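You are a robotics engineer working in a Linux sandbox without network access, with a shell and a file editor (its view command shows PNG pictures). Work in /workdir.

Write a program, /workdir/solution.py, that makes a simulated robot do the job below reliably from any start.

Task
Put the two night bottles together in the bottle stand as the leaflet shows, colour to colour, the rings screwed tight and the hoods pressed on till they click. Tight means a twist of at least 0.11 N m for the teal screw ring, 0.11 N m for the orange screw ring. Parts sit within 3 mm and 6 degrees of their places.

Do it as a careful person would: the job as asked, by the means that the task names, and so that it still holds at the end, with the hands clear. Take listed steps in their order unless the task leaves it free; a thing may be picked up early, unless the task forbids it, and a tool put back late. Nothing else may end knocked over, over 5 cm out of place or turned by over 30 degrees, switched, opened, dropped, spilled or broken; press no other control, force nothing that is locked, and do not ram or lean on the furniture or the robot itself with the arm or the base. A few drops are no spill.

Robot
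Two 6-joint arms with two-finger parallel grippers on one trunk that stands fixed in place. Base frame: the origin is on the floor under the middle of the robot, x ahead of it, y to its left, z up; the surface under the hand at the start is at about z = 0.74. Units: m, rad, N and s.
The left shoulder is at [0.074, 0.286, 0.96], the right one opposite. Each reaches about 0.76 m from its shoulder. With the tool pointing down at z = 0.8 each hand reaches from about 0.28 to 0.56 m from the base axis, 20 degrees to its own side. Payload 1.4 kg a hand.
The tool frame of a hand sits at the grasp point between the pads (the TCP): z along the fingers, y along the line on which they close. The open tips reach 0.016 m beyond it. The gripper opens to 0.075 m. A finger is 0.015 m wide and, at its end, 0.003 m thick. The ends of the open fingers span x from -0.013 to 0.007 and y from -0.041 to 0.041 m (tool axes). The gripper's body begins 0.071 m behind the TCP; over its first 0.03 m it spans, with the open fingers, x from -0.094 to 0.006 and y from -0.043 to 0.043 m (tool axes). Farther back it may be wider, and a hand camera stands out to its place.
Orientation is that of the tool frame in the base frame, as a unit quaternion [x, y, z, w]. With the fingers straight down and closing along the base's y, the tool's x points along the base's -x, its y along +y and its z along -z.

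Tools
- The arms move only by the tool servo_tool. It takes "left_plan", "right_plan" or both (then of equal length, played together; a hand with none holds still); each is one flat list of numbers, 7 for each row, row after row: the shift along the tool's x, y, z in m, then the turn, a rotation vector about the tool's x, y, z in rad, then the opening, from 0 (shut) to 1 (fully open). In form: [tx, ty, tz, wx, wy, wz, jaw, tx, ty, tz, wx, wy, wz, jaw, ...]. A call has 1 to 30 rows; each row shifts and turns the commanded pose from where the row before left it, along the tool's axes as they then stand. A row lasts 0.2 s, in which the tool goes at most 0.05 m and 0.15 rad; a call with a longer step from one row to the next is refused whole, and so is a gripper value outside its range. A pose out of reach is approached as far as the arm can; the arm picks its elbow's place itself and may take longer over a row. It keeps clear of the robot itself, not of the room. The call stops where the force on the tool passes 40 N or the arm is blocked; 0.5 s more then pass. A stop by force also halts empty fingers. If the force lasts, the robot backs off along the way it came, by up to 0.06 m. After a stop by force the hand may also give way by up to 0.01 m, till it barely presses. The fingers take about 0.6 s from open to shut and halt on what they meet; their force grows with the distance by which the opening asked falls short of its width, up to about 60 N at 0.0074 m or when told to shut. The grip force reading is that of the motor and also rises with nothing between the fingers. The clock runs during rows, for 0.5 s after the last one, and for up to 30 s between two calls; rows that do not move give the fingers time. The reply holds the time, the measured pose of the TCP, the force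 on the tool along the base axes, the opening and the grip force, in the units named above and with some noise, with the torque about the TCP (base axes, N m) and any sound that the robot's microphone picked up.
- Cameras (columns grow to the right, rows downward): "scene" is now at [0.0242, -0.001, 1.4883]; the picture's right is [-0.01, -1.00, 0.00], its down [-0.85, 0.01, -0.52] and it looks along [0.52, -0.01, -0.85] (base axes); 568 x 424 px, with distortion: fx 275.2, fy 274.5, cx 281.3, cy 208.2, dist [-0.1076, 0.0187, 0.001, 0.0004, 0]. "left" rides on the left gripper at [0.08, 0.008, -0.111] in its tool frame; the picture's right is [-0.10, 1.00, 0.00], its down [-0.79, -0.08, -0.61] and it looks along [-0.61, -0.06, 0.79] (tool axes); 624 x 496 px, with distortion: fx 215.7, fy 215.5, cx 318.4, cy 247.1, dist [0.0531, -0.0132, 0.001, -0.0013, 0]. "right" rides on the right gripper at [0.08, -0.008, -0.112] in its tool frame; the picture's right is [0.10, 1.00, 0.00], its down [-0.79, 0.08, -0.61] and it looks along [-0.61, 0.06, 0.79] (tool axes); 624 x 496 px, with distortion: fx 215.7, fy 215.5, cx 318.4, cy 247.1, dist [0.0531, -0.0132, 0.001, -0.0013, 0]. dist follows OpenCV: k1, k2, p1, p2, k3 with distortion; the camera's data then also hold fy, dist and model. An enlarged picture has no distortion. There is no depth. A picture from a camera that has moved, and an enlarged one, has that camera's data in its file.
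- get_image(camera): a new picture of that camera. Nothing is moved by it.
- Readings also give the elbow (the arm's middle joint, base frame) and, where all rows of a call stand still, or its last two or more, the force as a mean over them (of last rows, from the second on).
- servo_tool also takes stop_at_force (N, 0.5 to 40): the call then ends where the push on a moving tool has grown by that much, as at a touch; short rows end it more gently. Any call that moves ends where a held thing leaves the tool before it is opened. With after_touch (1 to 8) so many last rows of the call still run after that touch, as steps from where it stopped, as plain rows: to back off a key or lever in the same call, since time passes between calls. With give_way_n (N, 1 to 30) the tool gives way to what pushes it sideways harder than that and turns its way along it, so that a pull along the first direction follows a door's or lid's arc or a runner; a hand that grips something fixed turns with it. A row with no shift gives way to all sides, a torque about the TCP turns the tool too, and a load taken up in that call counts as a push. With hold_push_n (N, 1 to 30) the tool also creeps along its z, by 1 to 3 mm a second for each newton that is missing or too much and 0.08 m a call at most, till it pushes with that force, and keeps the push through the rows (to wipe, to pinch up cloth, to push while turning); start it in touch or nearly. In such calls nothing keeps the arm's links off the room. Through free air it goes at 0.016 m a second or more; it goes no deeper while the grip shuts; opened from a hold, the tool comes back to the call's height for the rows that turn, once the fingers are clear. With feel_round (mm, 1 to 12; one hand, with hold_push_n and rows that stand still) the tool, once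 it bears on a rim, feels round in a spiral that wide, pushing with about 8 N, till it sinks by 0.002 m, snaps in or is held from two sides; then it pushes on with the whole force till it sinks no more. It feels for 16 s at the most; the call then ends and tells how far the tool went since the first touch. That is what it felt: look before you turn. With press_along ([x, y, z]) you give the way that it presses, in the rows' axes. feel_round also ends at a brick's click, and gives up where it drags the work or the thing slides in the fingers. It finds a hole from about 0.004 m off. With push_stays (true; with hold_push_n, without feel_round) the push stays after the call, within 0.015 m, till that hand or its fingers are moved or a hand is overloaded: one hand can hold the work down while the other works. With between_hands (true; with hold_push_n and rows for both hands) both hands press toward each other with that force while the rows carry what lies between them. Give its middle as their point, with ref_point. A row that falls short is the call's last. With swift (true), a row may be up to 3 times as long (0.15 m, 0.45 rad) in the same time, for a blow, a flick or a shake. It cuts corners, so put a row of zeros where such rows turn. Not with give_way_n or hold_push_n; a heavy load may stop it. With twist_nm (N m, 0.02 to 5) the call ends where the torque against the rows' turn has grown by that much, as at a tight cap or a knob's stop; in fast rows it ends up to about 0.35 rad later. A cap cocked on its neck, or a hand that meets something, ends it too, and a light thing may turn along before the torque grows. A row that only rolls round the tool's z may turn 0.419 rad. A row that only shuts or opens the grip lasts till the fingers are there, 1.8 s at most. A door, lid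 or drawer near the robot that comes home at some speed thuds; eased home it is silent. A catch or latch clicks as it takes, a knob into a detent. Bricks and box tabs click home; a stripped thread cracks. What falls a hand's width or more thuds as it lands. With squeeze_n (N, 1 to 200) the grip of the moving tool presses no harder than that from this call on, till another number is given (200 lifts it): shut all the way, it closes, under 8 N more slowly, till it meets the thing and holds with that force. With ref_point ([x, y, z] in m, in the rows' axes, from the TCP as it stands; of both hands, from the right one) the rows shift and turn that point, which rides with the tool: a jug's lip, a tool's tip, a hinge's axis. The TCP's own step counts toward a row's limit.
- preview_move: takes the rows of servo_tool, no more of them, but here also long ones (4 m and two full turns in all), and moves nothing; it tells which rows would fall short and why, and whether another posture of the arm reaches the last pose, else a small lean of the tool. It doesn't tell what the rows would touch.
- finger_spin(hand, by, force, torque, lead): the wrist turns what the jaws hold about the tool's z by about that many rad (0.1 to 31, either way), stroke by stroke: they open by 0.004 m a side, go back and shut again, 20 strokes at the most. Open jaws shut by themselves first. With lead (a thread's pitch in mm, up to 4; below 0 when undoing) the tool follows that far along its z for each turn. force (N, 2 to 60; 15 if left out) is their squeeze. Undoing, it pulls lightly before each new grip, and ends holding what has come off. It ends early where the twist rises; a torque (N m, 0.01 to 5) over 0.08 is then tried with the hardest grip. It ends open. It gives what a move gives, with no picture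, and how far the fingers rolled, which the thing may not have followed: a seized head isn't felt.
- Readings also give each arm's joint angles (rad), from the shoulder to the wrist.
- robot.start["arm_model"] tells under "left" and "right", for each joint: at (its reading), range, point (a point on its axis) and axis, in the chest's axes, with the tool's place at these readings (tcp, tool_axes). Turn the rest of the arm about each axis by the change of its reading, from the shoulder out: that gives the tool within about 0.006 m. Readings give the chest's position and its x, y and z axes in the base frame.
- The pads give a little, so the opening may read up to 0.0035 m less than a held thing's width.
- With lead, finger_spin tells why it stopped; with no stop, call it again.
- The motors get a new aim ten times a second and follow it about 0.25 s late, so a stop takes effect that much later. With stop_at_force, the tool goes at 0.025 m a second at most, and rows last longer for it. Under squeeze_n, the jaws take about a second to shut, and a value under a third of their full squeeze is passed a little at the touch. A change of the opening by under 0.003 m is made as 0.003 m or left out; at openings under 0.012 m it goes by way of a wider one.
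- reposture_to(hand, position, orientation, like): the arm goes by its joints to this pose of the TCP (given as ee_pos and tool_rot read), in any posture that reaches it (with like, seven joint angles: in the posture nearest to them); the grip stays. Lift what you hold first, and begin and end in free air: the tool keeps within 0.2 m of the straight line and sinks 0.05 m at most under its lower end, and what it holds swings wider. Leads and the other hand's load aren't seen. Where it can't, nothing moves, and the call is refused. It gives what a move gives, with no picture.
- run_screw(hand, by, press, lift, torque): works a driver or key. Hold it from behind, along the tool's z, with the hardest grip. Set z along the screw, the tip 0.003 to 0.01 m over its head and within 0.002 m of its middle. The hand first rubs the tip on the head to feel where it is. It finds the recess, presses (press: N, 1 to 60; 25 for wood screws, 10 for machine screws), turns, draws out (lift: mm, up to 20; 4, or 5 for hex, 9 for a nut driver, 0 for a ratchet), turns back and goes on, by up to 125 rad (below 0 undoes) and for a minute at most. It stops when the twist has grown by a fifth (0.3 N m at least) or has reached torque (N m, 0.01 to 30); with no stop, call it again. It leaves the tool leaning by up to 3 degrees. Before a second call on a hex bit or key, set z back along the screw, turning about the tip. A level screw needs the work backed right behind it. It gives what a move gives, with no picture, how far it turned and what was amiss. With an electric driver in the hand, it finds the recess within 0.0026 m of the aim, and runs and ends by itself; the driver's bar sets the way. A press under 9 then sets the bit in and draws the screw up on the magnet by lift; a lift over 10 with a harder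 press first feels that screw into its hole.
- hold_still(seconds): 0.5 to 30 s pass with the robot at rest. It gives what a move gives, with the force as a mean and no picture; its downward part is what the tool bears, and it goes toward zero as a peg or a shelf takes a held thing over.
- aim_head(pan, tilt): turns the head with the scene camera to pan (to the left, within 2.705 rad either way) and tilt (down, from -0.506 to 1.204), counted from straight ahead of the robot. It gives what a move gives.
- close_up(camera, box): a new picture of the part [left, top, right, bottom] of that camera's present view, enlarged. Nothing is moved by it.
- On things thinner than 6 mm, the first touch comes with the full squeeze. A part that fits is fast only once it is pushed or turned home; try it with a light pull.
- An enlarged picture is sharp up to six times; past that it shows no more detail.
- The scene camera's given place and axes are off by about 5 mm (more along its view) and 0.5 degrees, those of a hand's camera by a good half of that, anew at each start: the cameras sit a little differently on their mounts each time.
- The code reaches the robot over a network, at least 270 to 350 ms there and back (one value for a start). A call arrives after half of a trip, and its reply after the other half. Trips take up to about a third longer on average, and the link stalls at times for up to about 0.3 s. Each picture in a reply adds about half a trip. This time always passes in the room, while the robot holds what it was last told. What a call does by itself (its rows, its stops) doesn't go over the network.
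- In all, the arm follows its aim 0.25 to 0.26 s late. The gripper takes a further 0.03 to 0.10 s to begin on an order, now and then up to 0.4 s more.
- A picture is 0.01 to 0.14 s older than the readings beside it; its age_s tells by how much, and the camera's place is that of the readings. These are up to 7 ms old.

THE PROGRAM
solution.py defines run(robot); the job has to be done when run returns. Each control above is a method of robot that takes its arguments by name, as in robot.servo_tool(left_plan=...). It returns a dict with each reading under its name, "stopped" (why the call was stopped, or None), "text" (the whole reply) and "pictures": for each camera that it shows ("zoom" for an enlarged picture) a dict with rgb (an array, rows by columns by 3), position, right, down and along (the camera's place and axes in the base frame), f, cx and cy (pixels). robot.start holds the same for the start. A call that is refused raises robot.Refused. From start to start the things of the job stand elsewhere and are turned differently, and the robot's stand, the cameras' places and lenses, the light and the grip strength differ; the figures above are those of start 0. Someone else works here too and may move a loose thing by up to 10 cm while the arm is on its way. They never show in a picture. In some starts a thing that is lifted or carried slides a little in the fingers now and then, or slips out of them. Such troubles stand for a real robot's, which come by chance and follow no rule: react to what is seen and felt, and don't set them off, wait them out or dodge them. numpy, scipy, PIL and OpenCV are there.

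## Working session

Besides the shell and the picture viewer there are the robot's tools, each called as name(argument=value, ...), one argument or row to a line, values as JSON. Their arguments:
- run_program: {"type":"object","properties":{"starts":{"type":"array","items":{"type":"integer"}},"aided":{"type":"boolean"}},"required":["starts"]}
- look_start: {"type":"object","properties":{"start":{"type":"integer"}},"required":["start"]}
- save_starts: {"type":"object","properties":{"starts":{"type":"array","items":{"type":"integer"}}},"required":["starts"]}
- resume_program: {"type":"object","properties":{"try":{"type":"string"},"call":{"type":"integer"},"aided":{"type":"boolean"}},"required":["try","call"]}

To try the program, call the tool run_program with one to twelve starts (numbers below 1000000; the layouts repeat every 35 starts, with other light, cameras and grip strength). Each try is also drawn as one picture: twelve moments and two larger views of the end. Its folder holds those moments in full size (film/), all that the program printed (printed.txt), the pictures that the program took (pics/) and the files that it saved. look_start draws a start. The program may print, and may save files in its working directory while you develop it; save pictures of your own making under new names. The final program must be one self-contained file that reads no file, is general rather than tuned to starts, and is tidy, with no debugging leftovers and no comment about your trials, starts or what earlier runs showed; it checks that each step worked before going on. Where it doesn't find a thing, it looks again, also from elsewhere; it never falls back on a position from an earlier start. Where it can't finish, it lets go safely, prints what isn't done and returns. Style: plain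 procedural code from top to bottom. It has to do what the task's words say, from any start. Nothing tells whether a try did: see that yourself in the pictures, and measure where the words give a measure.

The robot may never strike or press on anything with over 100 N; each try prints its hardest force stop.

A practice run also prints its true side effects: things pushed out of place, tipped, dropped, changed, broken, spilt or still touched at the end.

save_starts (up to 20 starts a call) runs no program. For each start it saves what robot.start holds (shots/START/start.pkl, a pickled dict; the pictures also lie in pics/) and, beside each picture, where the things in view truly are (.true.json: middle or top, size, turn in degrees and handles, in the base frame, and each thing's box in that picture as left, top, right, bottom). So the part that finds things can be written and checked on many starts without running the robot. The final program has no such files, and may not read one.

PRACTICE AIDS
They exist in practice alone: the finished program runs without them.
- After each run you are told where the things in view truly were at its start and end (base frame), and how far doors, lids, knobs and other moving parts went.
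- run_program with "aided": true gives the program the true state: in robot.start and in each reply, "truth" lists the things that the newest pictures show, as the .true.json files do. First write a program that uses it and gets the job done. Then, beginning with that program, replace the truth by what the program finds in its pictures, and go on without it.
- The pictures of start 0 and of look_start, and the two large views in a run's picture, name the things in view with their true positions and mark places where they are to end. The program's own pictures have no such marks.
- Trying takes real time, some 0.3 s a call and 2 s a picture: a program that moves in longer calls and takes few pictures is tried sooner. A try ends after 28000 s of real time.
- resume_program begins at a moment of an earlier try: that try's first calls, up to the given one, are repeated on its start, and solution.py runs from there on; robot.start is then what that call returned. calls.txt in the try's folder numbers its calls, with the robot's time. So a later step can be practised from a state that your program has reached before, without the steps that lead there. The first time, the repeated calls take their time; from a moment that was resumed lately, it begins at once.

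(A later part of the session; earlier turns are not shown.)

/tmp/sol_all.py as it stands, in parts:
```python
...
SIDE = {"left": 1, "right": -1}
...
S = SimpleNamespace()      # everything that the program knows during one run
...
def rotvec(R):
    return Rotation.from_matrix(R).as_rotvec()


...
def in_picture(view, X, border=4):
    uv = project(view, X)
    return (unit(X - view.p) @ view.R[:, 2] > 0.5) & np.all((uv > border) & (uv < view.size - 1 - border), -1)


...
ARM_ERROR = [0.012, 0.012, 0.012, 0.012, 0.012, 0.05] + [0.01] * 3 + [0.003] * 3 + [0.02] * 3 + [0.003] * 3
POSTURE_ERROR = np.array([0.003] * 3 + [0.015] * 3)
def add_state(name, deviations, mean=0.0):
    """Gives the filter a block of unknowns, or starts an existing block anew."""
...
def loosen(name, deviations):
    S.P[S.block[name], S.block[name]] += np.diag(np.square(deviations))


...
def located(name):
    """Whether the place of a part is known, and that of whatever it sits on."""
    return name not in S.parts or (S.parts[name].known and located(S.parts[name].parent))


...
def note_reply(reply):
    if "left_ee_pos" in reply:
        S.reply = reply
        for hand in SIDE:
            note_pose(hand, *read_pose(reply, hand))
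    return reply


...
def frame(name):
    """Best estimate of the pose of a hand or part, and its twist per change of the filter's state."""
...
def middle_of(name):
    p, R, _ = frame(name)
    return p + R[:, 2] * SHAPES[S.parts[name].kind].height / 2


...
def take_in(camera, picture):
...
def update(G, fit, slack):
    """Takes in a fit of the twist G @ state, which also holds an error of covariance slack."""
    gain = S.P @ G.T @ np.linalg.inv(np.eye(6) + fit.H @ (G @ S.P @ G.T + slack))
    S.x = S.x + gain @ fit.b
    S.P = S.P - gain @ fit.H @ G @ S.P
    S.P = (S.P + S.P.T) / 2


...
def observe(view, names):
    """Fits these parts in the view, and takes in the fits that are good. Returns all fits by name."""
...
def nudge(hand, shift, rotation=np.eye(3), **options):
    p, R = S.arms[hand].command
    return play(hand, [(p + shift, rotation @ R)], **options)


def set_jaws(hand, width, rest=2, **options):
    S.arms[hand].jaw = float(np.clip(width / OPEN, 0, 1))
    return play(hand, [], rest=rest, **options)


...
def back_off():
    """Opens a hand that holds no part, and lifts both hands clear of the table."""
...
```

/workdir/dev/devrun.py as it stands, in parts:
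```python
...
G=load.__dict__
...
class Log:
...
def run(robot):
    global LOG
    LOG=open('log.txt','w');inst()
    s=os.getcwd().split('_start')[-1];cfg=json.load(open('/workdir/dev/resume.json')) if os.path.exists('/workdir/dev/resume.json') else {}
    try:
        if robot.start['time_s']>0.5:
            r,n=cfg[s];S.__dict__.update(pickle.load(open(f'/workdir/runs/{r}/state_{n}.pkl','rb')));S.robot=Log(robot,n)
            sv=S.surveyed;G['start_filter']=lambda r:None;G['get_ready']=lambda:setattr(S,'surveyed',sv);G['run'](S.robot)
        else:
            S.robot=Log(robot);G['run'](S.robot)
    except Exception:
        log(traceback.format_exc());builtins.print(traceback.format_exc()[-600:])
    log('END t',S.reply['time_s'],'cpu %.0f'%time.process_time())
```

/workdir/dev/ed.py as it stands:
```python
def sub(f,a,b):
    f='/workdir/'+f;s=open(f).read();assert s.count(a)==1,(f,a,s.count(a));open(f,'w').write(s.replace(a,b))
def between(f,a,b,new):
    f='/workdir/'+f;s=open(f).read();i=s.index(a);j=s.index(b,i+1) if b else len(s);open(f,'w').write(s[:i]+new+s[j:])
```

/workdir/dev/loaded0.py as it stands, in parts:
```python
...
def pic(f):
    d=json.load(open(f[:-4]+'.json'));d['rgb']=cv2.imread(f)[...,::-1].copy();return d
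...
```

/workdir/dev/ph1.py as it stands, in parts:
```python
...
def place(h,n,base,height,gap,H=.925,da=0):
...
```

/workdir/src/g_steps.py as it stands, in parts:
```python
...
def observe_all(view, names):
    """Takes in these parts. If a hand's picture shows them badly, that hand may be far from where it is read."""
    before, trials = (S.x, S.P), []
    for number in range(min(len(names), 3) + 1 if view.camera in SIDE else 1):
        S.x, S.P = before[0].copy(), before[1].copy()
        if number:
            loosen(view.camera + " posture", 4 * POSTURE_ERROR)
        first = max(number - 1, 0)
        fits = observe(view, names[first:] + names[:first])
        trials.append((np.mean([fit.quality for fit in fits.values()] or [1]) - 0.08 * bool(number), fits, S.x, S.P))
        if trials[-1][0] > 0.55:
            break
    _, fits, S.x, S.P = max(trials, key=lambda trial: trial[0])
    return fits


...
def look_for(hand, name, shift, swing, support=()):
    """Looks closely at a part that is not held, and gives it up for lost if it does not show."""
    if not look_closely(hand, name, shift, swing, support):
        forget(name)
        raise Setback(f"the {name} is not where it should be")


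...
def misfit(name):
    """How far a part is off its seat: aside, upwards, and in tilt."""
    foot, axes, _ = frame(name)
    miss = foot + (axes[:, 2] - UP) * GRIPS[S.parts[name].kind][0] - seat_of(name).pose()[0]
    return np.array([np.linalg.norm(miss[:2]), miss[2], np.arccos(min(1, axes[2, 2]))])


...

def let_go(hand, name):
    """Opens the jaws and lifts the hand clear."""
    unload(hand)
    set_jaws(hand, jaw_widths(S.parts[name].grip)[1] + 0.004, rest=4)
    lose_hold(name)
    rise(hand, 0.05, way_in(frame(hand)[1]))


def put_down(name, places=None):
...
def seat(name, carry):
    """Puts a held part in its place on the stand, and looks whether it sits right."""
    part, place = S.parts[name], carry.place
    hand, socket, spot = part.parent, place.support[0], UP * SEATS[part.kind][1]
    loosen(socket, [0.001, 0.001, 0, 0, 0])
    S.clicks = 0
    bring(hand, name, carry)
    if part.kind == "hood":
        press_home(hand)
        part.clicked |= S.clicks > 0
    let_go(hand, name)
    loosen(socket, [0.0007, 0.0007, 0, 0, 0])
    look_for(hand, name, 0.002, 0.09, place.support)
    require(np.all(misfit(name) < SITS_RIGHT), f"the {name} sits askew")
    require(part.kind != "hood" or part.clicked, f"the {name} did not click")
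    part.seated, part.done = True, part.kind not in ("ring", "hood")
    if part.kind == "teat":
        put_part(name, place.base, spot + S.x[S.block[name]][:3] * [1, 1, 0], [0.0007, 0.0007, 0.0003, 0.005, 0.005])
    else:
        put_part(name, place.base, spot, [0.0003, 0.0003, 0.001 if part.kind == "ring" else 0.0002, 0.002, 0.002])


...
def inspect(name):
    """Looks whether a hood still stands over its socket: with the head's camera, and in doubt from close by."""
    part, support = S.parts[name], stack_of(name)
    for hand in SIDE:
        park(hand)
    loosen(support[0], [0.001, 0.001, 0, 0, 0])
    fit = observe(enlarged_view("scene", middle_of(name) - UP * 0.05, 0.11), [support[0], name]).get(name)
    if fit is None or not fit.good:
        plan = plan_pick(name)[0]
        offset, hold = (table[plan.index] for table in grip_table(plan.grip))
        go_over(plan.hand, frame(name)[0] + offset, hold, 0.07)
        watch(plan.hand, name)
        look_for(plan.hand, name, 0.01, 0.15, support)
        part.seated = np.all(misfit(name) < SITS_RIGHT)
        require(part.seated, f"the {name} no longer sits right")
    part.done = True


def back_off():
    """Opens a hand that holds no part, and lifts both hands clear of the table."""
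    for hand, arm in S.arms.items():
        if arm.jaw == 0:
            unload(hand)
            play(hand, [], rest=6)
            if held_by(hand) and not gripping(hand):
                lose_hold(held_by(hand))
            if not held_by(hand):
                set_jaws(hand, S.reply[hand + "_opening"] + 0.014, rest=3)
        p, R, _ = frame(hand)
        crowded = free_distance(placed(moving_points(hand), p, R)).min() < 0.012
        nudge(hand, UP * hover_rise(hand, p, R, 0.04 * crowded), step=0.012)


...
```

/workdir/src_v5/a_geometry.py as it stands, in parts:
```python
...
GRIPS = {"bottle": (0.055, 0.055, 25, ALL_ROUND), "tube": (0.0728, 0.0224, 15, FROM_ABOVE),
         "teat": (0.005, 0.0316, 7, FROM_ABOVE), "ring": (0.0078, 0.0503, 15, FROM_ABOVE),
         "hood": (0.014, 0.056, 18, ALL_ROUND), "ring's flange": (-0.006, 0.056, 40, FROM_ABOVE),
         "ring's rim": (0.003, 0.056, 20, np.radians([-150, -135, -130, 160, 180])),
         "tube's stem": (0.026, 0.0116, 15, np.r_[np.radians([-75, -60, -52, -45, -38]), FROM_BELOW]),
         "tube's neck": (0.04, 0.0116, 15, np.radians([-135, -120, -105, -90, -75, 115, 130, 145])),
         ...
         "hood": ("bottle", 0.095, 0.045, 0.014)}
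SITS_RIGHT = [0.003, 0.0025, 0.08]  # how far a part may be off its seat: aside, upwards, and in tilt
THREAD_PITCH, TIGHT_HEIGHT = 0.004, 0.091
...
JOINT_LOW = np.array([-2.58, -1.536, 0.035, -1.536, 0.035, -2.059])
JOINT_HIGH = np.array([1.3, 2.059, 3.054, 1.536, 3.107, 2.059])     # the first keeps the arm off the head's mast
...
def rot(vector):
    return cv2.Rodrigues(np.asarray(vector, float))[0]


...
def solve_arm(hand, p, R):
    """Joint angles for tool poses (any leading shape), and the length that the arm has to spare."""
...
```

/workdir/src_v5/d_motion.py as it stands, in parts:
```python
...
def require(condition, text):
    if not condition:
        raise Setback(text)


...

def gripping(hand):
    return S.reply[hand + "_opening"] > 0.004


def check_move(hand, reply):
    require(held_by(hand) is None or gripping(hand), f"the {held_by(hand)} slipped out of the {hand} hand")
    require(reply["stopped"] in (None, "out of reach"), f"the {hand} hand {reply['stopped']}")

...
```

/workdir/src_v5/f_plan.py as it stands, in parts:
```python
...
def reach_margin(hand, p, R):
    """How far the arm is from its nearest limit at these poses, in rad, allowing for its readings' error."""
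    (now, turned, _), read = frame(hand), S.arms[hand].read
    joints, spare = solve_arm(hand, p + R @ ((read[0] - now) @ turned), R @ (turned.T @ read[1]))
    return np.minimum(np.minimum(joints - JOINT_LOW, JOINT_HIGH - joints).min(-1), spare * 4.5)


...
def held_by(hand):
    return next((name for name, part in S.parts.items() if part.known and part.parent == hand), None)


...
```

```bash
cd /workdir; cat > dev/chk2.py <<'E'
from loaded0 import *
def picture(run,n):
    d='/workdir/runs/'+run
    calls=re.findall(r'^#(\d+) (get_image|close_up) (.*)$',open(d+'/texts.txt').read(),re.M)
    pics=[f for f in sorted(glob.glob(d+'/pics/*.png'),key=lambda f:int(f.split('/')[-1].split('_')[0])) if '/000_' not in f]
    return pic({int(c[0]):f for c,f in zip(calls,pics)}[n])
for run,n,st,hand,reset in (('036_start136',33,49,'right',1),('036_start136',46,49,'right',1),('036_start136',149,126,'right',0)):
    S.__dict__.update(pickle.load(open(f'/workdir/runs/{run}/state_{st}.pkl','rb')))
    for nm in S.parts:
        if hasattr(S.parts[nm],'R'): S.parts[nm].known=True
    if reset: add_state(hand,ARM_ERROR);add_state(hand+' posture',POSTURE_ERROR)
    view=take_in(hand,picture(run,n))
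    dist={nm:np.linalg.norm(middle_of(nm)-view.p) for nm,p in S.parts.items() if located(nm) and p.parent not in SIDE and in_picture(view,middle_of(nm),-40)}
    names=sorted(dist,key=dist.get);before=(S.x,S.P);print(run,n)
    for loose in (0,4):
      for first in range(len(names)):
        S.x,S.P=before[0].copy(),before[1].copy()
        loosen(hand+' posture',loose*POSTURE_ERROR)
        t=time.process_time();fits=observe(view,names[first:]+names[:first])
        print('  ',loose,names[first],'%.2f'%np.mean([f.quality for f in fits.values()]),np.round((frame(hand)[0]-S.arms[hand].read[0])*1000),np.round(np.degrees(rotvec(frame(hand)[1]@S.arms[hand].read[1].T)),1),'%.2f'%(time.process_time()-t))
E
cd dev; python chk2.py
```

```text
036_start136 33
   0 orange tube 0.70 [-9. 10.  3.] [ 2.  -0.3  1. ] 0.42
   0 teal teat 0.74 [-10.  10.   4.] [ 1.9 -0.4  0.9] 0.47
   0 teal tube 0.74 [-10.  10.   4.] [ 1.9 -0.4  0.9] 0.44
   0 orange bottle 0.36 [-15.  -0. -12.] [ 2.   5.9 -2.6] 0.46
   0 orange socket 0.74 [-9. 10.  4.] [ 1.9 -0.3  0.9] 0.45
   0 teal sleeve 0.35 [ 10. -21. -12.] [4.1 2.  1.5] 0.47
   0 orange sleeve 0.75 [-9. 10.  4.] [ 1.9 -0.2  0.8] 0.39
   0 teal socket 0.74 [-11.  10.   4.] [ 1.8 -0.8  0.9] 0.45
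   0 teal hood 0.74 [-10.  10.   4.] [ 1.9 -0.2  0.8] 0.44
   0 teal ring 0.74 [-11.  10.   4.] [ 1.8 -0.7  0.8] 0.45
   0 orange teat 0.75 [-11.  10.   4.] [ 1.8 -0.7  0.7] 0.44
   4 orange tube 0.70 [-10.  10.   4.] [ 1.9 -0.6  0.8] 0.57
   4 teal teat 0.75 [-11.  11.   4.] [ 1.9 -0.6  0.8] 0.50
   4 teal tube 0.75 [-11.  11.   4.] [ 1.9 -0.6  0.8] 0.50
   4 orange bottle 0.32 [-18.   4.  -5.] [ 4.4  8.3 -6.9] 0.50
   4 orange socket 0.74 [-11.  11.   4.] [ 1.8 -0.8  0.9] 0.38
   4 teal sleeve 0.36 [ 17. -22. -16.] [4.7 2.6 2.2] 0.47
   4 orange sleeve 0.74 [-12.  11.   4.] [ 1.8 -0.8  0.8] 0.40
   4 teal socket 0.75 [-10.  10.   4.] [ 1.9 -0.2  0.8] 0.44
   4 teal hood 0.75 [-10.  10.   4.] [ 2.1 -0.4  0.7] 0.43
   4 teal ring 0.73 [-12.  11.   3.] [ 1.9 -0.8  0.7] 0.43
   4 orange teat 0.70 [-11.  10.   4.] [ 1.8 -0.6  0.8] 0.46
036_start136 46
   0 orange tube 0.29 [-14.   5.  -2.] [ 2.4  7.9 -6. ] 0.50
   0 teal teat 0.28 [-14.   5.  -2.] [ 2.4  7.9 -6. ] 0.47
   0 orange bottle 0.30 [-14.   5.  -2.] [ 2.4  7.9 -6. ] 0.45
   0 teal tube 0.73 [-11.  11.   4.] [ 1.8 -0.7  0.9] 0.43
   0 orange socket 0.74 [-9. 10.  4.] [ 1.9 -0.3  1. ] 0.43
   0 teal sleeve 0.37 [  8. -18. -11.] [4.1 2.9 1. ] 0.48
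   0 orange sleeve 0.73 [-11.  10.   4.] [ 1.7 -0.9  0.9] 0.42
   0 teal socket 0.74 [-9. 10.  4.] [ 1.9 -0.2  0.9] 0.43
   0 teal hood 0.74 [-10.  10.   4.] [ 1.9 -0.2  0.8] 0.45
   0 teal ring 0.73 [-11.  10.   4.] [ 1.8 -0.7  0.8] 0.45
   0 orange teat 0.73 [-11.  11.   3.] [ 1.9 -0.5  0.7] 0.44
   4 orange tube 0.33 [-17.  -1.  -3.] [-0.   6.2 -3.5] 0.58
   4 teal teat 0.32 [-17.  -1.  -3.] [-0.   6.2 -3.5] 0.51
   4 orange bottle 0.34 [-17.  -1.  -3.] [-0.   6.2 -3.5] 0.46
   4 teal tube 0.73 [-12.  11.   4.] [ 1.8 -0.8  0.8] 0.48
   4 orange socket 0.72 [-12.  11.   4.] [ 1.8 -0.8  0.9] 0.45
   4 teal sleeve 0.70 [-10.   9.   4.] [ 1.9 -0.2  0.8] 0.46
   4 orange sleeve 0.74 [-10.  10.   4.] [ 1.9 -0.2  0.8] 0.41
   4 teal socket 0.74 [-10.  10.   4.] [ 1.9 -0.2  0.8] 0.45
   4 teal hood 0.74 [-10.  10.   4.] [ 1.9 -0.2  0.7] 0.44
   4 teal ring 0.72 [-12.  10.   4.] [ 1.9 -0.7  0.7] 0.45
   4 orange teat 0.71 [-10.  10.   3.] [ 2.  -0.4  0.9] 0.48
036_start136 149
   0 teal teat 0.67 [-10.  10.  -1.] [0.2 1.4 1.7] 0.54
   0 teal tube 0.70 [-10.  10.  -1.] [0.2 1.4 1.7] 0.53
   0 orange ring 0.56 [-10.   9.   1.] [0.5 1.8 1.5] 0.57
   0 orange tube 0.59 [-10.  10.  -0.] [0.4 1.7 1.6] 0.55
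   0 orange bottle 0.63 [-10.  10.  -1.] [0.3 1.5 1.6] 0.55
   0 orange socket 0.37 [-10.  -4. -18.] [-0.4  4.2 -3.8] 0.51
   0 orange hood 0.36 [-10.  -4. -18.] [-0.4  4.2 -3.8] 0.54
   0 teal hood 0.32 [-6.  3. -8.] [-0.5 -0.4 -5.4] 0.54
   0 teal socket 0.32 [-6.  3. -8.] [-0.5 -0.4 -5.4] 0.50
   0 teal sleeve 0.30 [-6.  3. -8.] [-0.5 -0.4 -5.4] 0.51
   0 teal bottle 0.30 [-6.  3. -8.] [-0.5 -0.4 -5.4] 0.50
   0 orange sleeve 0.61 [-10.  10.  -1.] [0.3 1.3 1.8] 0.51
   0 teal ring 0.63 [-10.  10.  -1.] [0.3 1.3 1.8] 0.58
   0 orange teat 0.65 [-10.  10.  -1.] [0.2 1.4 1.8] 0.54
   4 teal teat 0.73 [-11.  11.  -0.] [0.2 1.5 1.7] 0.62
   4 teal tube 0.74 [-10.  11.  -0.] [0.2 1.6 1.7] 0.63
   4 orange ring 0.72 [-10.  11.  -0.] [0.1 1.5 1.7] 0.73
   4 orange tube 0.75 [-13.  12.  -4.] [-0.2  0.5  1.7] 0.60
   4 orange bottle 0.58 [-11.  10.  -0.] [-0.1  1.2  1.8] 0.55
   4 orange socket 0.73 [-10.  11.   0.] [0.2 1.6 1.7] 0.59
   4 orange hood 0.73 [-11.  11.  -1.] [0.1 1.3 1.7] 0.61
   4 teal hood 0.74 [-10.  11.  -1.] [0.2 1.4 1.7] 0.56
   4 teal socket 0.74 [-10.  11.  -1.] [0.3 1.5 1.7] 0.59
   4 teal sleeve 0.30 [12. -8. -8.] [  3.4  -2.8 -10. ] 0.53
   4 teal bottle 0.30 [12. -8. -8.] [  3.4  -2.8 -10. ] 0.54
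   4 orange sleeve 0.27 [ -0. -18. -27.] [  7.3  -6.5 -10.2] 0.58
   4 teal ring 0.74 [-11.  10.  -1.] [0.3 1.3 1.7] 0.58
   4 orange teat 0.72 [-11.  11.  -0.] [0.2 1.5 1.7] 0.53
```

```bash
cd /workdir; python - <<'E'
import sys;sys.path.insert(0,'dev')
from ed import *
sub('src/d_motion.py','''def gripping(hand):
    return S.reply[hand + "_opening"] > 0.004


def check_move(hand, reply):
    require(held_by(hand) is None or gripping(hand), f"the {held_by(hand)} slipped out of the {hand} hand")
''','''def slipped(hand):
    """Whether the jaws have shut further than the part that they should hold would let them."""
    name = held_by(hand)
    return name is not None and S.reply[hand + "_opening"] < 0.67 * GRIPS[S.parts[name].grip][1]


def check_move(hand, reply):
    require(not slipped(hand), f"the {held_by(hand)} slipped out of the {hand} hand")
''')
sub('src/g_steps.py','''            if held_by(hand) and not gripping(hand):
''','''            if slipped(hand):
''')
sub('src/g_steps.py','''range(min(len(names), 3) + 1 if view.camera in SIDE else 1)''','''range(len(names) + 1 if view.camera in SIDE else 1)''')
sub('src/f_plan.py','''    (now, turned, _), read = frame(hand), S.arms[hand].read
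    joints, spare = solve_arm(hand, p + R @ ((read[0] - now) @ turned), R @ (turned.T @ read[1]))
    return np.minimum(np.minimum(joints - JOINT_LOW, JOINT_HIGH - joints).min(-1), spare * 4.5)
''','''    offsets, _, tool_shift, tool_turn, base_shift = np.split(S.x[S.block[hand]], [6, 9, 12, 15])
    joints, spare = solve_arm(hand, p - R @ tool_shift - base_shift, R @ rot(-tool_turn))
    return np.minimum(np.minimum(joints - offsets - JOINT_LOW, JOINT_HIGH - joints + offsets).min(-1), spare * 4.5)
''')
sub('src/g_steps.py','''    let_go(hand, name)
    loosen(socket, [0.0007, 0.0007, 0, 0, 0])
    look_for(hand, name, 0.002, 0.09, place.support)
    require(np.all(misfit(name) < SITS_RIGHT), f"the {name} sits askew")
    require(part.kind != "hood" or part.clicked, f"the {name} did not click")
''','''    let_go(hand, name)
    loosen(socket, [0.0007, 0.0007, 0, 0, 0])
    if part.kind == "hood":
        require(part.clicked, f"the {name} did not click")
    else:
        look_for(hand, name, 0.002, 0.09, place.support)
        require(np.all(misfit(name) < SITS_RIGHT), f"the {name} sits askew")
''')
sub('src/g_steps.py','''        part.seated = np.all(misfit(name) < SITS_RIGHT)
''','''        part.seated = np.all(misfit(name) < 2 * SITS_RIGHT)
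''')
sub('src/g_steps.py','''    """Puts a held part in its place on the stand, and looks whether it sits right."""''','''    """Puts a held part in its place on the stand, and checks by eye or by its click that it sits right."""''')
sub('src/a_geometry.py','''SITS_RIGHT = [0.003, 0.0025, 0.08]  # how far''','''SITS_RIGHT = np.array([0.003, 0.0025, 0.08])    # how far''')
E
grep -n "gripping" src/*.py dev/devrun.py; echo '{"129":["036_start129",333]}' > dev/resume.json; cp solution.py dev/solution_prev.py; cp dev/stub.py solution.py; grep -n "^ *33[0-4]\|^33[0-4]" runs/036_start129/calls.txt | head
```

```text
330:330 646.8 s servo_tool
331:331 649.2 s servo_tool
332:332 649.5 s close_up
333:333 649.9 s close_up
334:334 655.9 s servo_tool
```

resume_program(
  try="036_start129",
  call=333,
  aided=true,
)

```text
start 129: the program ran to its end; ended at 1499 s after 392 calls; force stops 0; side effects: none; picture: runs/037_start129/film.png
truly, at the start (base frame, m): bottle stand middle [0.454, -0.05, 0.758], turned -90.0 degrees; teal wide bottle middle [0.361, 0.262, 0.79], turned 50.0 degrees; vent tube middle [0.618, -0.249, 0.779], turned 83.0 degrees; wide teat middle [0.363, 0.083, 0.759], turned 85.0 degrees; orange wide bottle middle [0.491, -0.208, 0.79], turned -73.0 degrees; vent tube middle [0.337, -0.317, 0.779], turned -26.0 degrees; wide teat middle [0.316, -0.07, 0.759], turned -6.0 degrees; teal screw ring middle [0.513, 0.283, 0.748], turned 137.0 degrees; teal bottle hood middle [0.611, 0.242, 0.767], turned -64.0 degrees; orange screw ring middle [0.305, -0.271, 0.748], turned -162.0 degrees; orange bottle hood middle [0.491, -0.32, 0.767], turned 57.0 degrees; tube holder middle [0.57, -0.05, 0.777], turned -90.0 degrees
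truly, at the end (base frame, m): bottle stand middle [0.455, -0.05, 0.758], turned -90.0 degrees; teal wide bottle middle [0.462, 0.007, 0.802], turned 112.0 degrees; vent tube middle [0.462, 0.007, 0.825], turned 97.0 degrees; orange wide bottle middle [0.461, -0.106, 0.802], turned -72.0 degrees; vent tube middle [0.46, -0.107, 0.825], turned 18.0 degrees; wide teat middle [0.46, -0.108, 0.873], turned 61.0 degrees; teal screw ring middle [0.462, 0.007, 0.852], turned -5.0 degrees; teal bottle hood middle [0.462, 0.007, 0.874], turned -92.0 degrees; orange screw ring middle [0.461, -0.106, 0.852], turned -31.0 degrees; orange bottle hood middle [0.461, -0.106, 0.874], turned 87.0 degrees
#725 Both bottles are put together.
```

```bash
cd /workdir; sed -n '1,70p' runs/037_start129/log.txt | cut -c1-230; grep -c "left the tool" runs/037_start129/texts.txt; grep -E "inspect|PRINT" runs/037_start129/log.txt
```

```text
#333 CHECKPOINT next teal ring t 649.2 cpu 1
#333 pick teal ring left ring lean 20 az 0 cost 1.0 open 72.3
#334  travel left [250.0, 500.0, 1000.0] miss [-2.5, 0.7, 2.4] F [-2.7, -2.6, -2.1] T [-0.02, -0.01, 0.02] o 0.072/0.0
#335  travel right [250.0, -500.0, 1000.0] miss [-2.1, 3.6, -1.0] F [1.8, -1.7, 0.4] T [-0.06, 0.04, 0.03] o 0.0447/0.0
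#336  travel left [507.5, 281.8, 875.3] miss [-0.8, -0.3, -0.4] F [-1.2, 0.0, 1.4] T [-0.02, 0.03, -0.04] o 0.072/0.0
#337  check left trin:0.66/1 thoo:0.58/2 osle:0.23/5! tsle:0.47/8 missing []
#342   appr 0 True miss [0.5, -0.3, 0.7] rot 0.6 F [-0.2, -0.2, 1.9] T [0.0, 0.06, 0.01] o 0.072/0.0
#343  look True teal ring trin:0.77/0 x  [-0.3, -0.1] true [513, 283, 748] t0 est-true [-1.8, -2.3, 0.7]
#345   appr 22.0 True miss [-1.2, -0.8, -0.4] rot 0.5 F [-0.6, -0.2, 2.0] T [0.04, 0.07, 0.03] o 0.072/0.1
#346  look True teal ring trin:0.78/0 x  [-0.3, -0.0] true [513, 283, 748] t0 est-true [-1.8, -2.2, 0.6]
#349   appr 8.0 True miss [0.5, -0.6, 0.7] rot 0.3 F [-3.6, -0.3, 1.4] T [0.04, 0.04, 0.08] o 0.072/0.0
#350  look True teal ring trin:0.80/0 x  [-0.4, 0.0] true [513, 283, 748] t0 est-true [-1.8, -2.1, 0.6]
#353   appr 0 True miss [0.4, -0.9, 1.5] rot 0.1 F [-4.7, -0.1, 1.6] T [0.04, 0.0, -0.03] o 0.072/0.1
#354   jaws 0 F [-2.0, 0.1, 1.2] T [0.01, 0.05, -0.02] o 0.0488/16.0
#355   rise F [0.1, 0.2, -2.4] T [-0.01, -0.03, -0.05] o 0.0488/16.6
#355 seat teal ring cost 0.7
#356  travel left [457.3, 8.2, 931.8] miss [-1.1, -0.1, 4.1] F [6.5, -5.0, 1.0] T [0.05, 0.04, 0.06] o 0.0488/16.0
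#357  check left tbot:0.79/0 tsoc:0.65/1 obot:0.74/0 osoc:0.64/0 orin:0.72/0 ohoo:0.72/3 osle:0.08/0! tsle:0.37/0! ttea:0.67/2 ttub:0.49/2 otea:0.70/0 otub:0.62/1 missing []
#358  travel right [329.3, -215.9, 940.0] miss [-0.5, 1.3, 0.2] F [2.6, -1.2, 1.0] T [0.04, 0.07, -0.04] o 0.0747/0.1
#359  check right obot:0.68/0 osoc:0.72/0 tbot:0.92/0 tsoc:0.78/1 otea:0.67/2 otub:0.53/0 ttea:0.69/0 ttub:0.78/2 missing []
#359  watch True
#361  look True teal ring tsoc:0.89/5 tbot:0.68/4 ttub:1.00/0 ttea:0.71/3 trin:0.65/0 | tbot:0.62/3 ttub:0.89/0 ttea:0.60/3 trin:0.68/0 x [6.8, -0.1, 22.7] [-0.0, -0.1] true [461, 7, 912] t1 est-true [-2.2, 2.5, 0.0]
#363   appr 49.0 True miss [-0.3, -0.7, -0.1] rot 0.3 F [6.4, -5.0, 1.1] T [0.07, 0.04, 0.05] o 0.0488/15.7
#366   appr 23.0 True miss [-0.2, -0.4, 0.6] rot 0.2 F [2.8, -2.2, 1.4] T [0.07, 0.03, -0.01] o 0.0488/15.1
#368  look True teal ring tsoc:0.93/5 tbot:0.68/4 ttub:0.97/0 ttea:0.81/2 trin:0.80/12 | tbot:0.77/1 ttub:0.75/9 ttea:0.43/4 trin:0.67/0 x [7.0, -0.0, 26.5] [-0.0, -4.2] true [461, 6, 876] t4 est-true [-0.6, 0.5, -2.0]
#371   appr 12.0 True miss [0.7, -0.1, 0.2] rot 0.1 F [-5.0, 3.4, -0.6] T [0.0, -0.04, -0.01] o 0.0488/15.7
#374   appr 0 True miss [0.7, -0.1, 0.1] rot 0.3 F [-0.3, -0.2, 2.2] T [0.04, 0.0, 0.02] o 0.0488/15.8
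#376  look True teal ring tsoc:0.92/6 tbot:0.66/1 trin:0.72/1 | tsoc:0.89/0 tbot:0.75/7 ttea:0.43/3 trin:0.71/2 x [7.3, -0.0, 25.9] [-0.0, -5.3] true [460, 7, 859] t2 est-true [-2.2, 1.7, 0.0]
#376   unload from [457.8, 8.9, 877.4] F [-0.3, -0.2, 2.2] T [0.04, 0.0, 0.02] o 0.0488/15.8
#376   unloaded [457.8, 8.9, 877.4] F [-0.3, -0.2, 2.2] T [0.04, 0.0, 0.02] o 0.0488/15.8
#377   jaws 63.3 F [2.5, -2.0, 1.3] T [0.04, 0.07, 0.03] o 0.0638/0.1
#378   rise F [-5.6, 4.4, -1.4] T [-0.01, -0.05, 0.0] o 0.0638/0.0
#380  look True teal ring tsoc:0.87/3 tbot:0.62/8 ttea:0.37/0 trin:0.73/1 | tsoc:0.87/2 tbot:0.81/5 ttea:0.69/6 trin:0.64/4 x [-0.1, 0.3, 95.3] [0.2, 0.0] true [461, 6, 857] t0 est-true [-2.3, 1.2, -0.6]
#380 CHECKPOINT next teal ring t 745.2 cpu 10
#380 strokes teal ring left [ 20.  30. 130.]
#381  travel right [250.0, -500.0, 1000.0] miss [-2.5, 0.7, -0.9] F [-2.2, 1.3, -1.6] T [0.03, -0.06, 0.05] o 0.0747/0.1
#382  travel left [456.4, 5.6, 909.4] miss [-0.7, 1.8, 0.3] F [0.2, 0.2, 0.5] T [-0.01, 0.05, -0.07] o 0.0747/0.2
#383  check left trin:0.59/0 tbot:0.89/0 obot:0.75/2 tsoc:0.66/1 osoc:0.61/1 thoo:0.69/0 osle:0.16/4! tsle:0.34/1! ttea:0.58/0 otea:0.63/0 otub:0.59/0 missing []
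#384  travel right [293.8, -278.5, 940.0] miss [-0.1, 1.4, 0.2] F [1.9, -2.2, 0.9] T [-0.03, 0.14, -0.05] o 0.0747/0.0
#385  check right ohoo:0.68/0 obot:0.60/1 osoc:0.70/0 trin:0.57/0 tbot:0.97/0 tsoc:0.86/0 osle:0.17/0! thoo:0.71/0 otea:0.72/1 otub:0.59/0 ttea:0.86/0 missing []
#385  watch True
#388   appr 12.0 True miss [-0.6, 0.0, -0.0] rot 0.4 F [1.6, -1.2, -1.1] T [-0.02, 0.04, -0.01] o 0.0747/0.0
#390  look True teal ring tsoc:0.88/2 tbot:0.59/6 ttea:0.44/0 trin:0.74/0 | tsoc:0.90/1 tbot:0.78/2 ttea:0.52/6 trin:0.73/2 x [0.1, 0.3, 95.0] [-0.0, 0.0] true [461, 6, 857] t0 est-true [-2.5, 2.0, -0.8]
#396   appr 0 True miss [-1.1, -0.7, -0.2] rot 0.4 F [-3.0, 2.4, 0.9] T [-0.02, 0.04, 0.02] o 0.0747/0.0
#397   jaws 0 F [2.3, -1.8, 3.3] T [0.02, 0.05, -0.01] o 0.0542/34.6
#398   bear 13 [456.9, 8.0, 856.1] F [-2.3, 1.7, 6.7] T [0.01, -0.05, 0.07] o 0.0542/34.8
#399   press [456.8, 8.1, 854.5] F [1.0, -0.9, 15.4] T [0.06, 0.11, 0.06] o 0.0542/34.8
#400   unload from [459.2, 8.5, 853.5] F [-2.5, -0.4, 18.2] T [-0.2, -0.11, 0.05] o 0.0542/34.4
#401   bear -13 [459.6, 8.0, 855.7] F [0.2, -1.4, 10.0] T [-0.04, -0.09, 0.03] o 0.0542/35.0
#402   unloaded [460.1, 7.5, 856.4] F [-7.2, 2.7, 3.2] T [-0.08, -0.06, 0.04] o 0.0542/35.2
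#403   jaws 75.0 F [-4.4, 2.4, 0.6] T [-0.03, 0.02, 0.04] o 0.075/0.0
#404   rise F [-2.1, 0.8, -1.5] T [-0.08, 0.01, 0.04] o 0.075/0.0
#407  look True teal ring tsoc:0.88/5 tbot:0.60/1 ttea:0.39/0 trin:0.77/0 | tsoc:0.81/0 tbot:0.79/3 ttea:0.50/5 trin:0.76/2 x [0.2, 0.3, 93.6] [-0.0, 0.1] true [461, 6, 855] t0 est-true [-1.6, 1.0, -0.1]
#409   appr 0 True miss [2.7, -3.3, 3.6] rot 1.0 F [3.2, -2.2, -0.5] T [0.03, 0.05, -0.06] o 0.075/0.0
#410   rise F [0.4, 0.3, -2.3] T [-0.05, -0.07, -0.05] o 0.075/0.0
#413   appr 0 True miss [1.3, -0.0, 0.6] rot 0.3 F [5.8, -4.5, -0.1] T [0.02, 0.04, -0.03] o 0.075/0.1
#414   jaws 0 F [4.0, -3.4, -0.1] T [0.02, 0.01, 0.02] o 0.0555/36.7
#415   bear 16 [456.1, 6.7, 854.7] F [-4.3, 3.3, 5.8] T [0.0, -0.07, -0.02] o 0.0555/37.2
#416   press [456.0, 7.4, 853.2] F [1.0, -1.0, 15.6] T [0.13, 0.01, 0.01] o 0.0555/36.9
#417   unload from [458.7, 12.0, 851.3] F [-5.4, 1.7, 17.3] T [-0.06, -0.05, 0.06] o 0.0555/36.8
#418   bear -16 [458.8, 10.1, 854.0] F [1.7, -1.4, 7.9] T [-0.02, -0.05, 0.02] o 0.0555/37.5
#419   unloaded [458.6, 9.7, 854.7] F [-5.5, 3.0, 1.9] T [0.01, -0.02, 0.0] o 0.0555/37.5
#420   jaws 75.0 F [-1.1, 0.4, 1.3] T [0.03, 0.08, 0.05] o 0.0745/0.1
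#421   rise F [-5.6, 3.1, -0.9] T [0.0, -0.02, 0.06] o 0.0745/0.0
#424  look True teal ring tsoc:0.92/2 tbot:0.61/4 ttea:0.35/3 trin:0.78/0 | tsoc:0.94/0 tbot:0.76/3 ttea:0.45/2 trin:0.71/1 x [0.3, 0.4, 92.3] [-0.0, 0.1] true [462, 6, 854] t0 est-true [-2.1, 0.4, -0.5]
#426   appr 0 True miss [0.6, 0.1, -0.8] rot 0.2 F [-2.2, 2.5, 1.2] T [-0.03, -0.03, -0.05] o 0.0745/0.1
#427   jaws 0 F [0.6, -0.3, 2.6] T [-0.05, 0.03, -0.02] o 0.0558/38.7
#428   bear 13 [456.4, 5.9, 853.9] F [2.9, -2.2, 13.4] T [0.03, 0.09, -0.07] o 0.0558/37.9
#429   press [456.2, 6.5, 853.1] F [2.4, -2.0, 16.0] T [0.08, 0.11, -0.03] o 0.0558/38.2
#430   unload from [459.0, 10.4, 851.2] F [-4.8, 0.7, 17.3] T [-0.11, -0.05, 0.07] o 0.0558/37.6
0
#721 inspect teal hood
#724 inspected teal hood tsoc:0.78/2 thoo:0.55/5 true [462, 7, 874] t0 est-true [-3.0, 0.5, 0.6]
#724 inspect orange hood
#725 inspected orange hood osoc:0.80/2 ohoo:0.57/3 true [461, -106, 874] t0 est-true [-3.0, 1.6, 0.8]
#725 PRINT Both bottles are put together.
```

```bash
cd /workdir; python - <<'E'
import sys;sys.path.insert(0,'dev')
from ed import *
sub('dev/devrun.py','''            r,n=cfg[s];S.__dict__.update(pickle.load(open(f'/workdir/runs/{r}/state_{n}.pkl','rb')));S.robot=Log(robot,n)
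''','''            r,n,*opt=cfg[s];S.__dict__.update(pickle.load(open(f'/workdir/runs/{r}/state_{n}.pkl','rb')));S.robot=Log(robot,n)
            if opt:
                S.robot.n=opt[0]['n'];note_reply(robot.start)
                for h in SIDE: S.arms[h].command=S.arms[h].read;S.arms[h].astray=True
                back_off()
                if 'until' in opt[0]:
                    f=G['still_to_do'];G['still_to_do']=lambda:[] if S.parts[opt[0]['until']].seated else f()
''')
E
echo '{"129":["036_start129",371,{"n":368,"until":"teal ring"}]}' > dev/resume.json
```

```text
(no output)
```

resume_program(
  try="036_start129",
  call=368,
  aided=true,
)

```text
start 129: the program ran to its end; ended at 813 s after 40 calls; force stops 0; side effects: none; picture: runs/038_start129/film.png
truly, at the start (base frame, m): bottle stand middle [0.454, -0.05, 0.758], turned -90.0 degrees; teal wide bottle middle [0.361, 0.262, 0.79], turned 50.0 degrees; vent tube middle [0.618, -0.249, 0.779], turned 83.0 degrees; wide teat middle [0.363, 0.083, 0.759], turned 85.0 degrees; orange wide bottle middle [0.491, -0.208, 0.79], turned -73.0 degrees; vent tube middle [0.337, -0.317, 0.779], turned -26.0 degrees; wide teat middle [0.316, -0.07, 0.759], turned -6.0 degrees; teal screw ring middle [0.513, 0.283, 0.748], turned 137.0 degrees; teal bottle hood middle [0.611, 0.242, 0.767], turned -64.0 degrees; orange screw ring middle [0.305, -0.271, 0.748], turned -162.0 degrees; orange bottle hood middle [0.491, -0.32, 0.767], turned 57.0 degrees; tube holder middle [0.57, -0.05, 0.777], turned -90.0 degrees
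truly, at the end (base frame, m): bottle stand middle [0.454, -0.05, 0.758], turned -90.0 degrees; teal wide bottle middle [0.46, 0.007, 0.802], turned 129.0 degrees; vent tube middle [0.46, 0.007, 0.825], turned 112.0 degrees; wide teat middle [0.459, 0.007, 0.873], turned 93.0 degrees; orange wide bottle middle [0.461, -0.107, 0.802], turned -53.0 degrees; vent tube middle [0.462, -0.107, 0.825], turned 42.0 degrees; wide teat middle [0.463, -0.108, 0.873], turned 85.0 degrees; teal screw ring middle [0.46, 0.007, 0.857], turned 97.0 degrees; teal bottle hood middle [0.611, 0.242, 0.767], turned -64.0 degrees; orange screw ring middle [0.305, -0.271, 0.748], turned -162.0 degrees; orange bottle hood middle [0.491, -0.32, 0.767], turned 57.0 degrees
#408 Both bottles are put together.
```

```bash
cd /workdir; cut -c1-230 runs/038_start129/log.txt
```

```text
#368   unload from [457.6, 7.9, 897.9] F [-0.2, 0.3, 0.4] T [0.01, 0.07, -0.06] o 0.0488/16.2
#368   unloaded [457.6, 7.9, 897.9] F [-0.2, 0.3, 0.4] T [0.01, 0.07, -0.06] o 0.0488/16.2
#371 CHECKPOINT next teal ring t 735.0 cpu 1
#373  travel right [250.0, -500.0, 1000.0] miss [-1.2, 1.0, 0.1] F [-2.9, 2.2, -2.1] T [0.0, -0.06, 0.06] o 0.0747/0.0
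#375  travel left [250.0, 500.0, 1000.0] miss [0.1, -0.7, -1.2] F [1.1, 1.2, 0.1] T [0.07, 0.03, 0.0] o 0.0488/15.2
#379  check scene tbot:0.88/1 tsoc:0.62/0 thoo:0.59/1 ttea:0.77/0 ttub:0.84/0 missing []
#379  check scene tbot:0.91/0 obot:0.70/0 orin:0.83/0 tsoc:0.66/0 osoc:0.72/0 ohoo:0.75/3 thoo:0.62/1 osle:0.30/0! ttea:0.76/0 otea:0.74/0 otub:0.76/0 missing []
#379  check scene tbot:0.96/0 obot:0.74/0 orin:0.76/0 tsoc:0.73/0 osoc:0.71/0 ohoo:0.74/1 osle:0.49/1 ttea:0.83/0 otea:0.69/0 ttub:0.83/0 otub:0.71/1 missing []
#379  search scene missing []
#379 seat teal ring cost 0.7
#380  travel left [457.4, 8.1, 933.2] miss [1.7, -1.6, 1.9] F [6.6, -4.9, 1.1] T [0.04, 0.01, -0.04] o 0.0488/15.8
#381  check left tbot:0.80/1 tsoc:0.63/1 obot:0.87/1 osoc:0.68/0 orin:0.72/1 ohoo:0.72/1 osle:0.17/0! tsle:0.25/0! ttea:0.65/0 ttub:0.65/3 otea:0.70/0 otub:0.60/0 missing []
#382  travel right [327.5, -216.2, 940.0] miss [2.7, 1.5, 1.6] F [3.0, -1.2, 0.9] T [0.0, 0.08, -0.06] o 0.0747/0.0
#383  check right obot:0.66/0 osoc:0.67/2 tbot:0.91/0 tsoc:0.67/1 otea:0.71/1 ttea:0.74/0 ttub:0.87/0 missing []
#383  watch True
#385  look True teal ring tsoc:0.89/4 tbot:0.74/2 ttub:0.99/0 ttea:0.74/1 trin:0.63/0 | tbot:0.64/2 ttea:0.55/0 trin:0.66/0 x [6.6, -0.1, 24.1] [-0.2, 0.0] true [459, 8, 915] t1 est-true [-1.9, 1.4, -0.3]
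#388   appr 49.0 True miss [-0.3, 0.1, 0.5] rot 0.2 F [5.4, -4.2, 1.5] T [0.04, 0.02, -0.02] o 0.0488/15.6
#391   appr 23.0 True miss [1.8, 0.8, 1.3] rot 0.3 F [6.1, -4.0, 0.5] T [0.03, 0.03, -0.06] o 0.0488/15.5
#393  look True teal ring tsoc:0.94/4 tbot:0.66/4 ttub:0.98/0 ttea:0.84/2 trin:0.77/0 | tbot:0.73/2 ttub:0.60/0 ttea:0.51/0 trin:0.69/0 x [6.5, -0.1, 24.0] [-0.2, 0.1] true [460, 7, 878] t1 est-true [-1.8, 1.7, 0.0]
#397   appr 12.0 True miss [-0.7, 0.1, -0.2] rot 0.4 F [-2.2, 1.5, 1.1] T [0.0, 0.04, -0.04] o 0.0488/15.5
#400   appr 0 True miss [0.4, -0.9, -0.3] rot 0.4 F [1.4, -0.6, 0.5] T [0.01, 0.06, -0.07] o 0.0488/15.6
#402  look True teal ring tsoc:0.91/5 tbot:0.35/8 trin:0.75/1 | tsoc:0.87/1 tbot:0.64/5 ttea:0.34/5 trin:0.74/1 x [6.7, -0.1, 24.0] [-0.2, -0.2] true [460, 7, 857] t0 est-true [-1.2, 0.5, 0.6]
#402   unload from [457.5, 8.6, 874.0] F [1.4, -0.6, 0.5] T [0.01, 0.06, -0.07] o 0.0488/15.6
#402   unloaded [457.5, 8.6, 874.0] F [1.4, -0.6, 0.5] T [0.01, 0.06, -0.07] o 0.0488/15.6
#403   jaws 63.3 F [-1.2, 1.0, 0.1] T [-0.05, 0.07, -0.03] o 0.0638/0.0
#404   rise F [-0.8, 0.4, -0.9] T [-0.08, 0.02, -0.03] o 0.0638/0.0
#406  look True teal ring tsoc:0.87/0 tbot:0.53/9 ttea:0.49/2 trin:0.75/1 | tsoc:0.88/3 tbot:0.74/5 ttea:0.49/8 trin:0.66/1 x [0.6, -0.3, 95.1] [0.8, 0.8] true [460, 7, 857] t0 est-true [-0.3, -0.4, -0.8]
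#407  travel right [250.0, -500.0, 1000.0] miss [1.8, 3.2, -0.3] F [-2.7, 2.3, -2.2] T [0.01, -0.06, 0.01] o 0.0747/0.1
#408  travel left [250.0, 500.0, 1000.0] miss [1.0, 1.3, -0.1] F [-2.2, -2.7, -2.2] T [0.01, 0.03, 0.05] o 0.0638/0.0
#408 PRINT Both bottles are put together.
#408 END t 813.0 cpu 8
```

```bash
cd /workdir; python - <<'E'
import sys;sys.path.insert(0,'dev')
from ed import *
sub('dev/devrun.py','''                back_off()
''','''                if 'drop' in opt[0]:
                    h=[h for h in SIDE if held_by(h)][0];nudge(h,np.array(opt[0]['drop']),step=0.005)
                    set_jaws(h,0.062,rest=2);set_jaws(h,0,rest=3)
                back_off()
''')
E
echo '{"129":["036_start129",371,{"n":368,"until":"teal ring","drop":[0,0,0]}]}' > dev/resume.json
```

```text
(no output)
```

resume_program(
  try="036_start129",
  call=368,
  aided=true,
)

```text
start 129: the program ran to its end; ended at 859 s after 60 calls; force stops 0; side effects: none; picture: runs/039_start129/film.png
truly, at the start (base frame, m): bottle stand middle [0.454, -0.05, 0.758], turned -90.0 degrees; teal wide bottle middle [0.361, 0.262, 0.79], turned 50.0 degrees; vent tube middle [0.618, -0.249, 0.779], turned 83.0 degrees; wide teat middle [0.363, 0.083, 0.759], turned 85.0 degrees; orange wide bottle middle [0.491, -0.208, 0.79], turned -73.0 degrees; vent tube middle [0.337, -0.317, 0.779], turned -26.0 degrees; wide teat middle [0.316, -0.07, 0.759], turned -6.0 degrees; teal screw ring middle [0.513, 0.283, 0.748], turned 137.0 degrees; teal bottle hood middle [0.611, 0.242, 0.767], turned -64.0 degrees; orange screw ring middle [0.305, -0.271, 0.748], turned -162.0 degrees; orange bottle hood middle [0.491, -0.32, 0.767], turned 57.0 degrees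; tube holder middle [0.57, -0.05, 0.777], turned -90.0 degrees
truly, at the end (base frame, m): bottle stand middle [0.454, -0.05, 0.758], turned -90.0 degrees; teal wide bottle middle [0.461, 0.006, 0.802], turned 130.0 degrees; vent tube middle [0.461, 0.006, 0.825], turned 115.0 degrees; wide teat middle [0.461, 0.007, 0.873], turned 96.0 degrees; orange wide bottle middle [0.461, -0.107, 0.802], turned -53.0 degrees; vent tube middle [0.462, -0.107, 0.825], turned 42.0 degrees; wide teat middle [0.463, -0.108, 0.873], turned 85.0 degrees; teal screw ring middle [0.461, 0.006, 0.857], turned 100.0 degrees; teal bottle hood middle [0.611, 0.242, 0.767], turned -64.0 degrees; orange screw ring middle [0.305, -0.271, 0.748], turned -162.0 degrees; orange bottle hood middle [0.491, -0.32, 0.767], turned 57.0 degrees
#428 Both bottles are put together.
```

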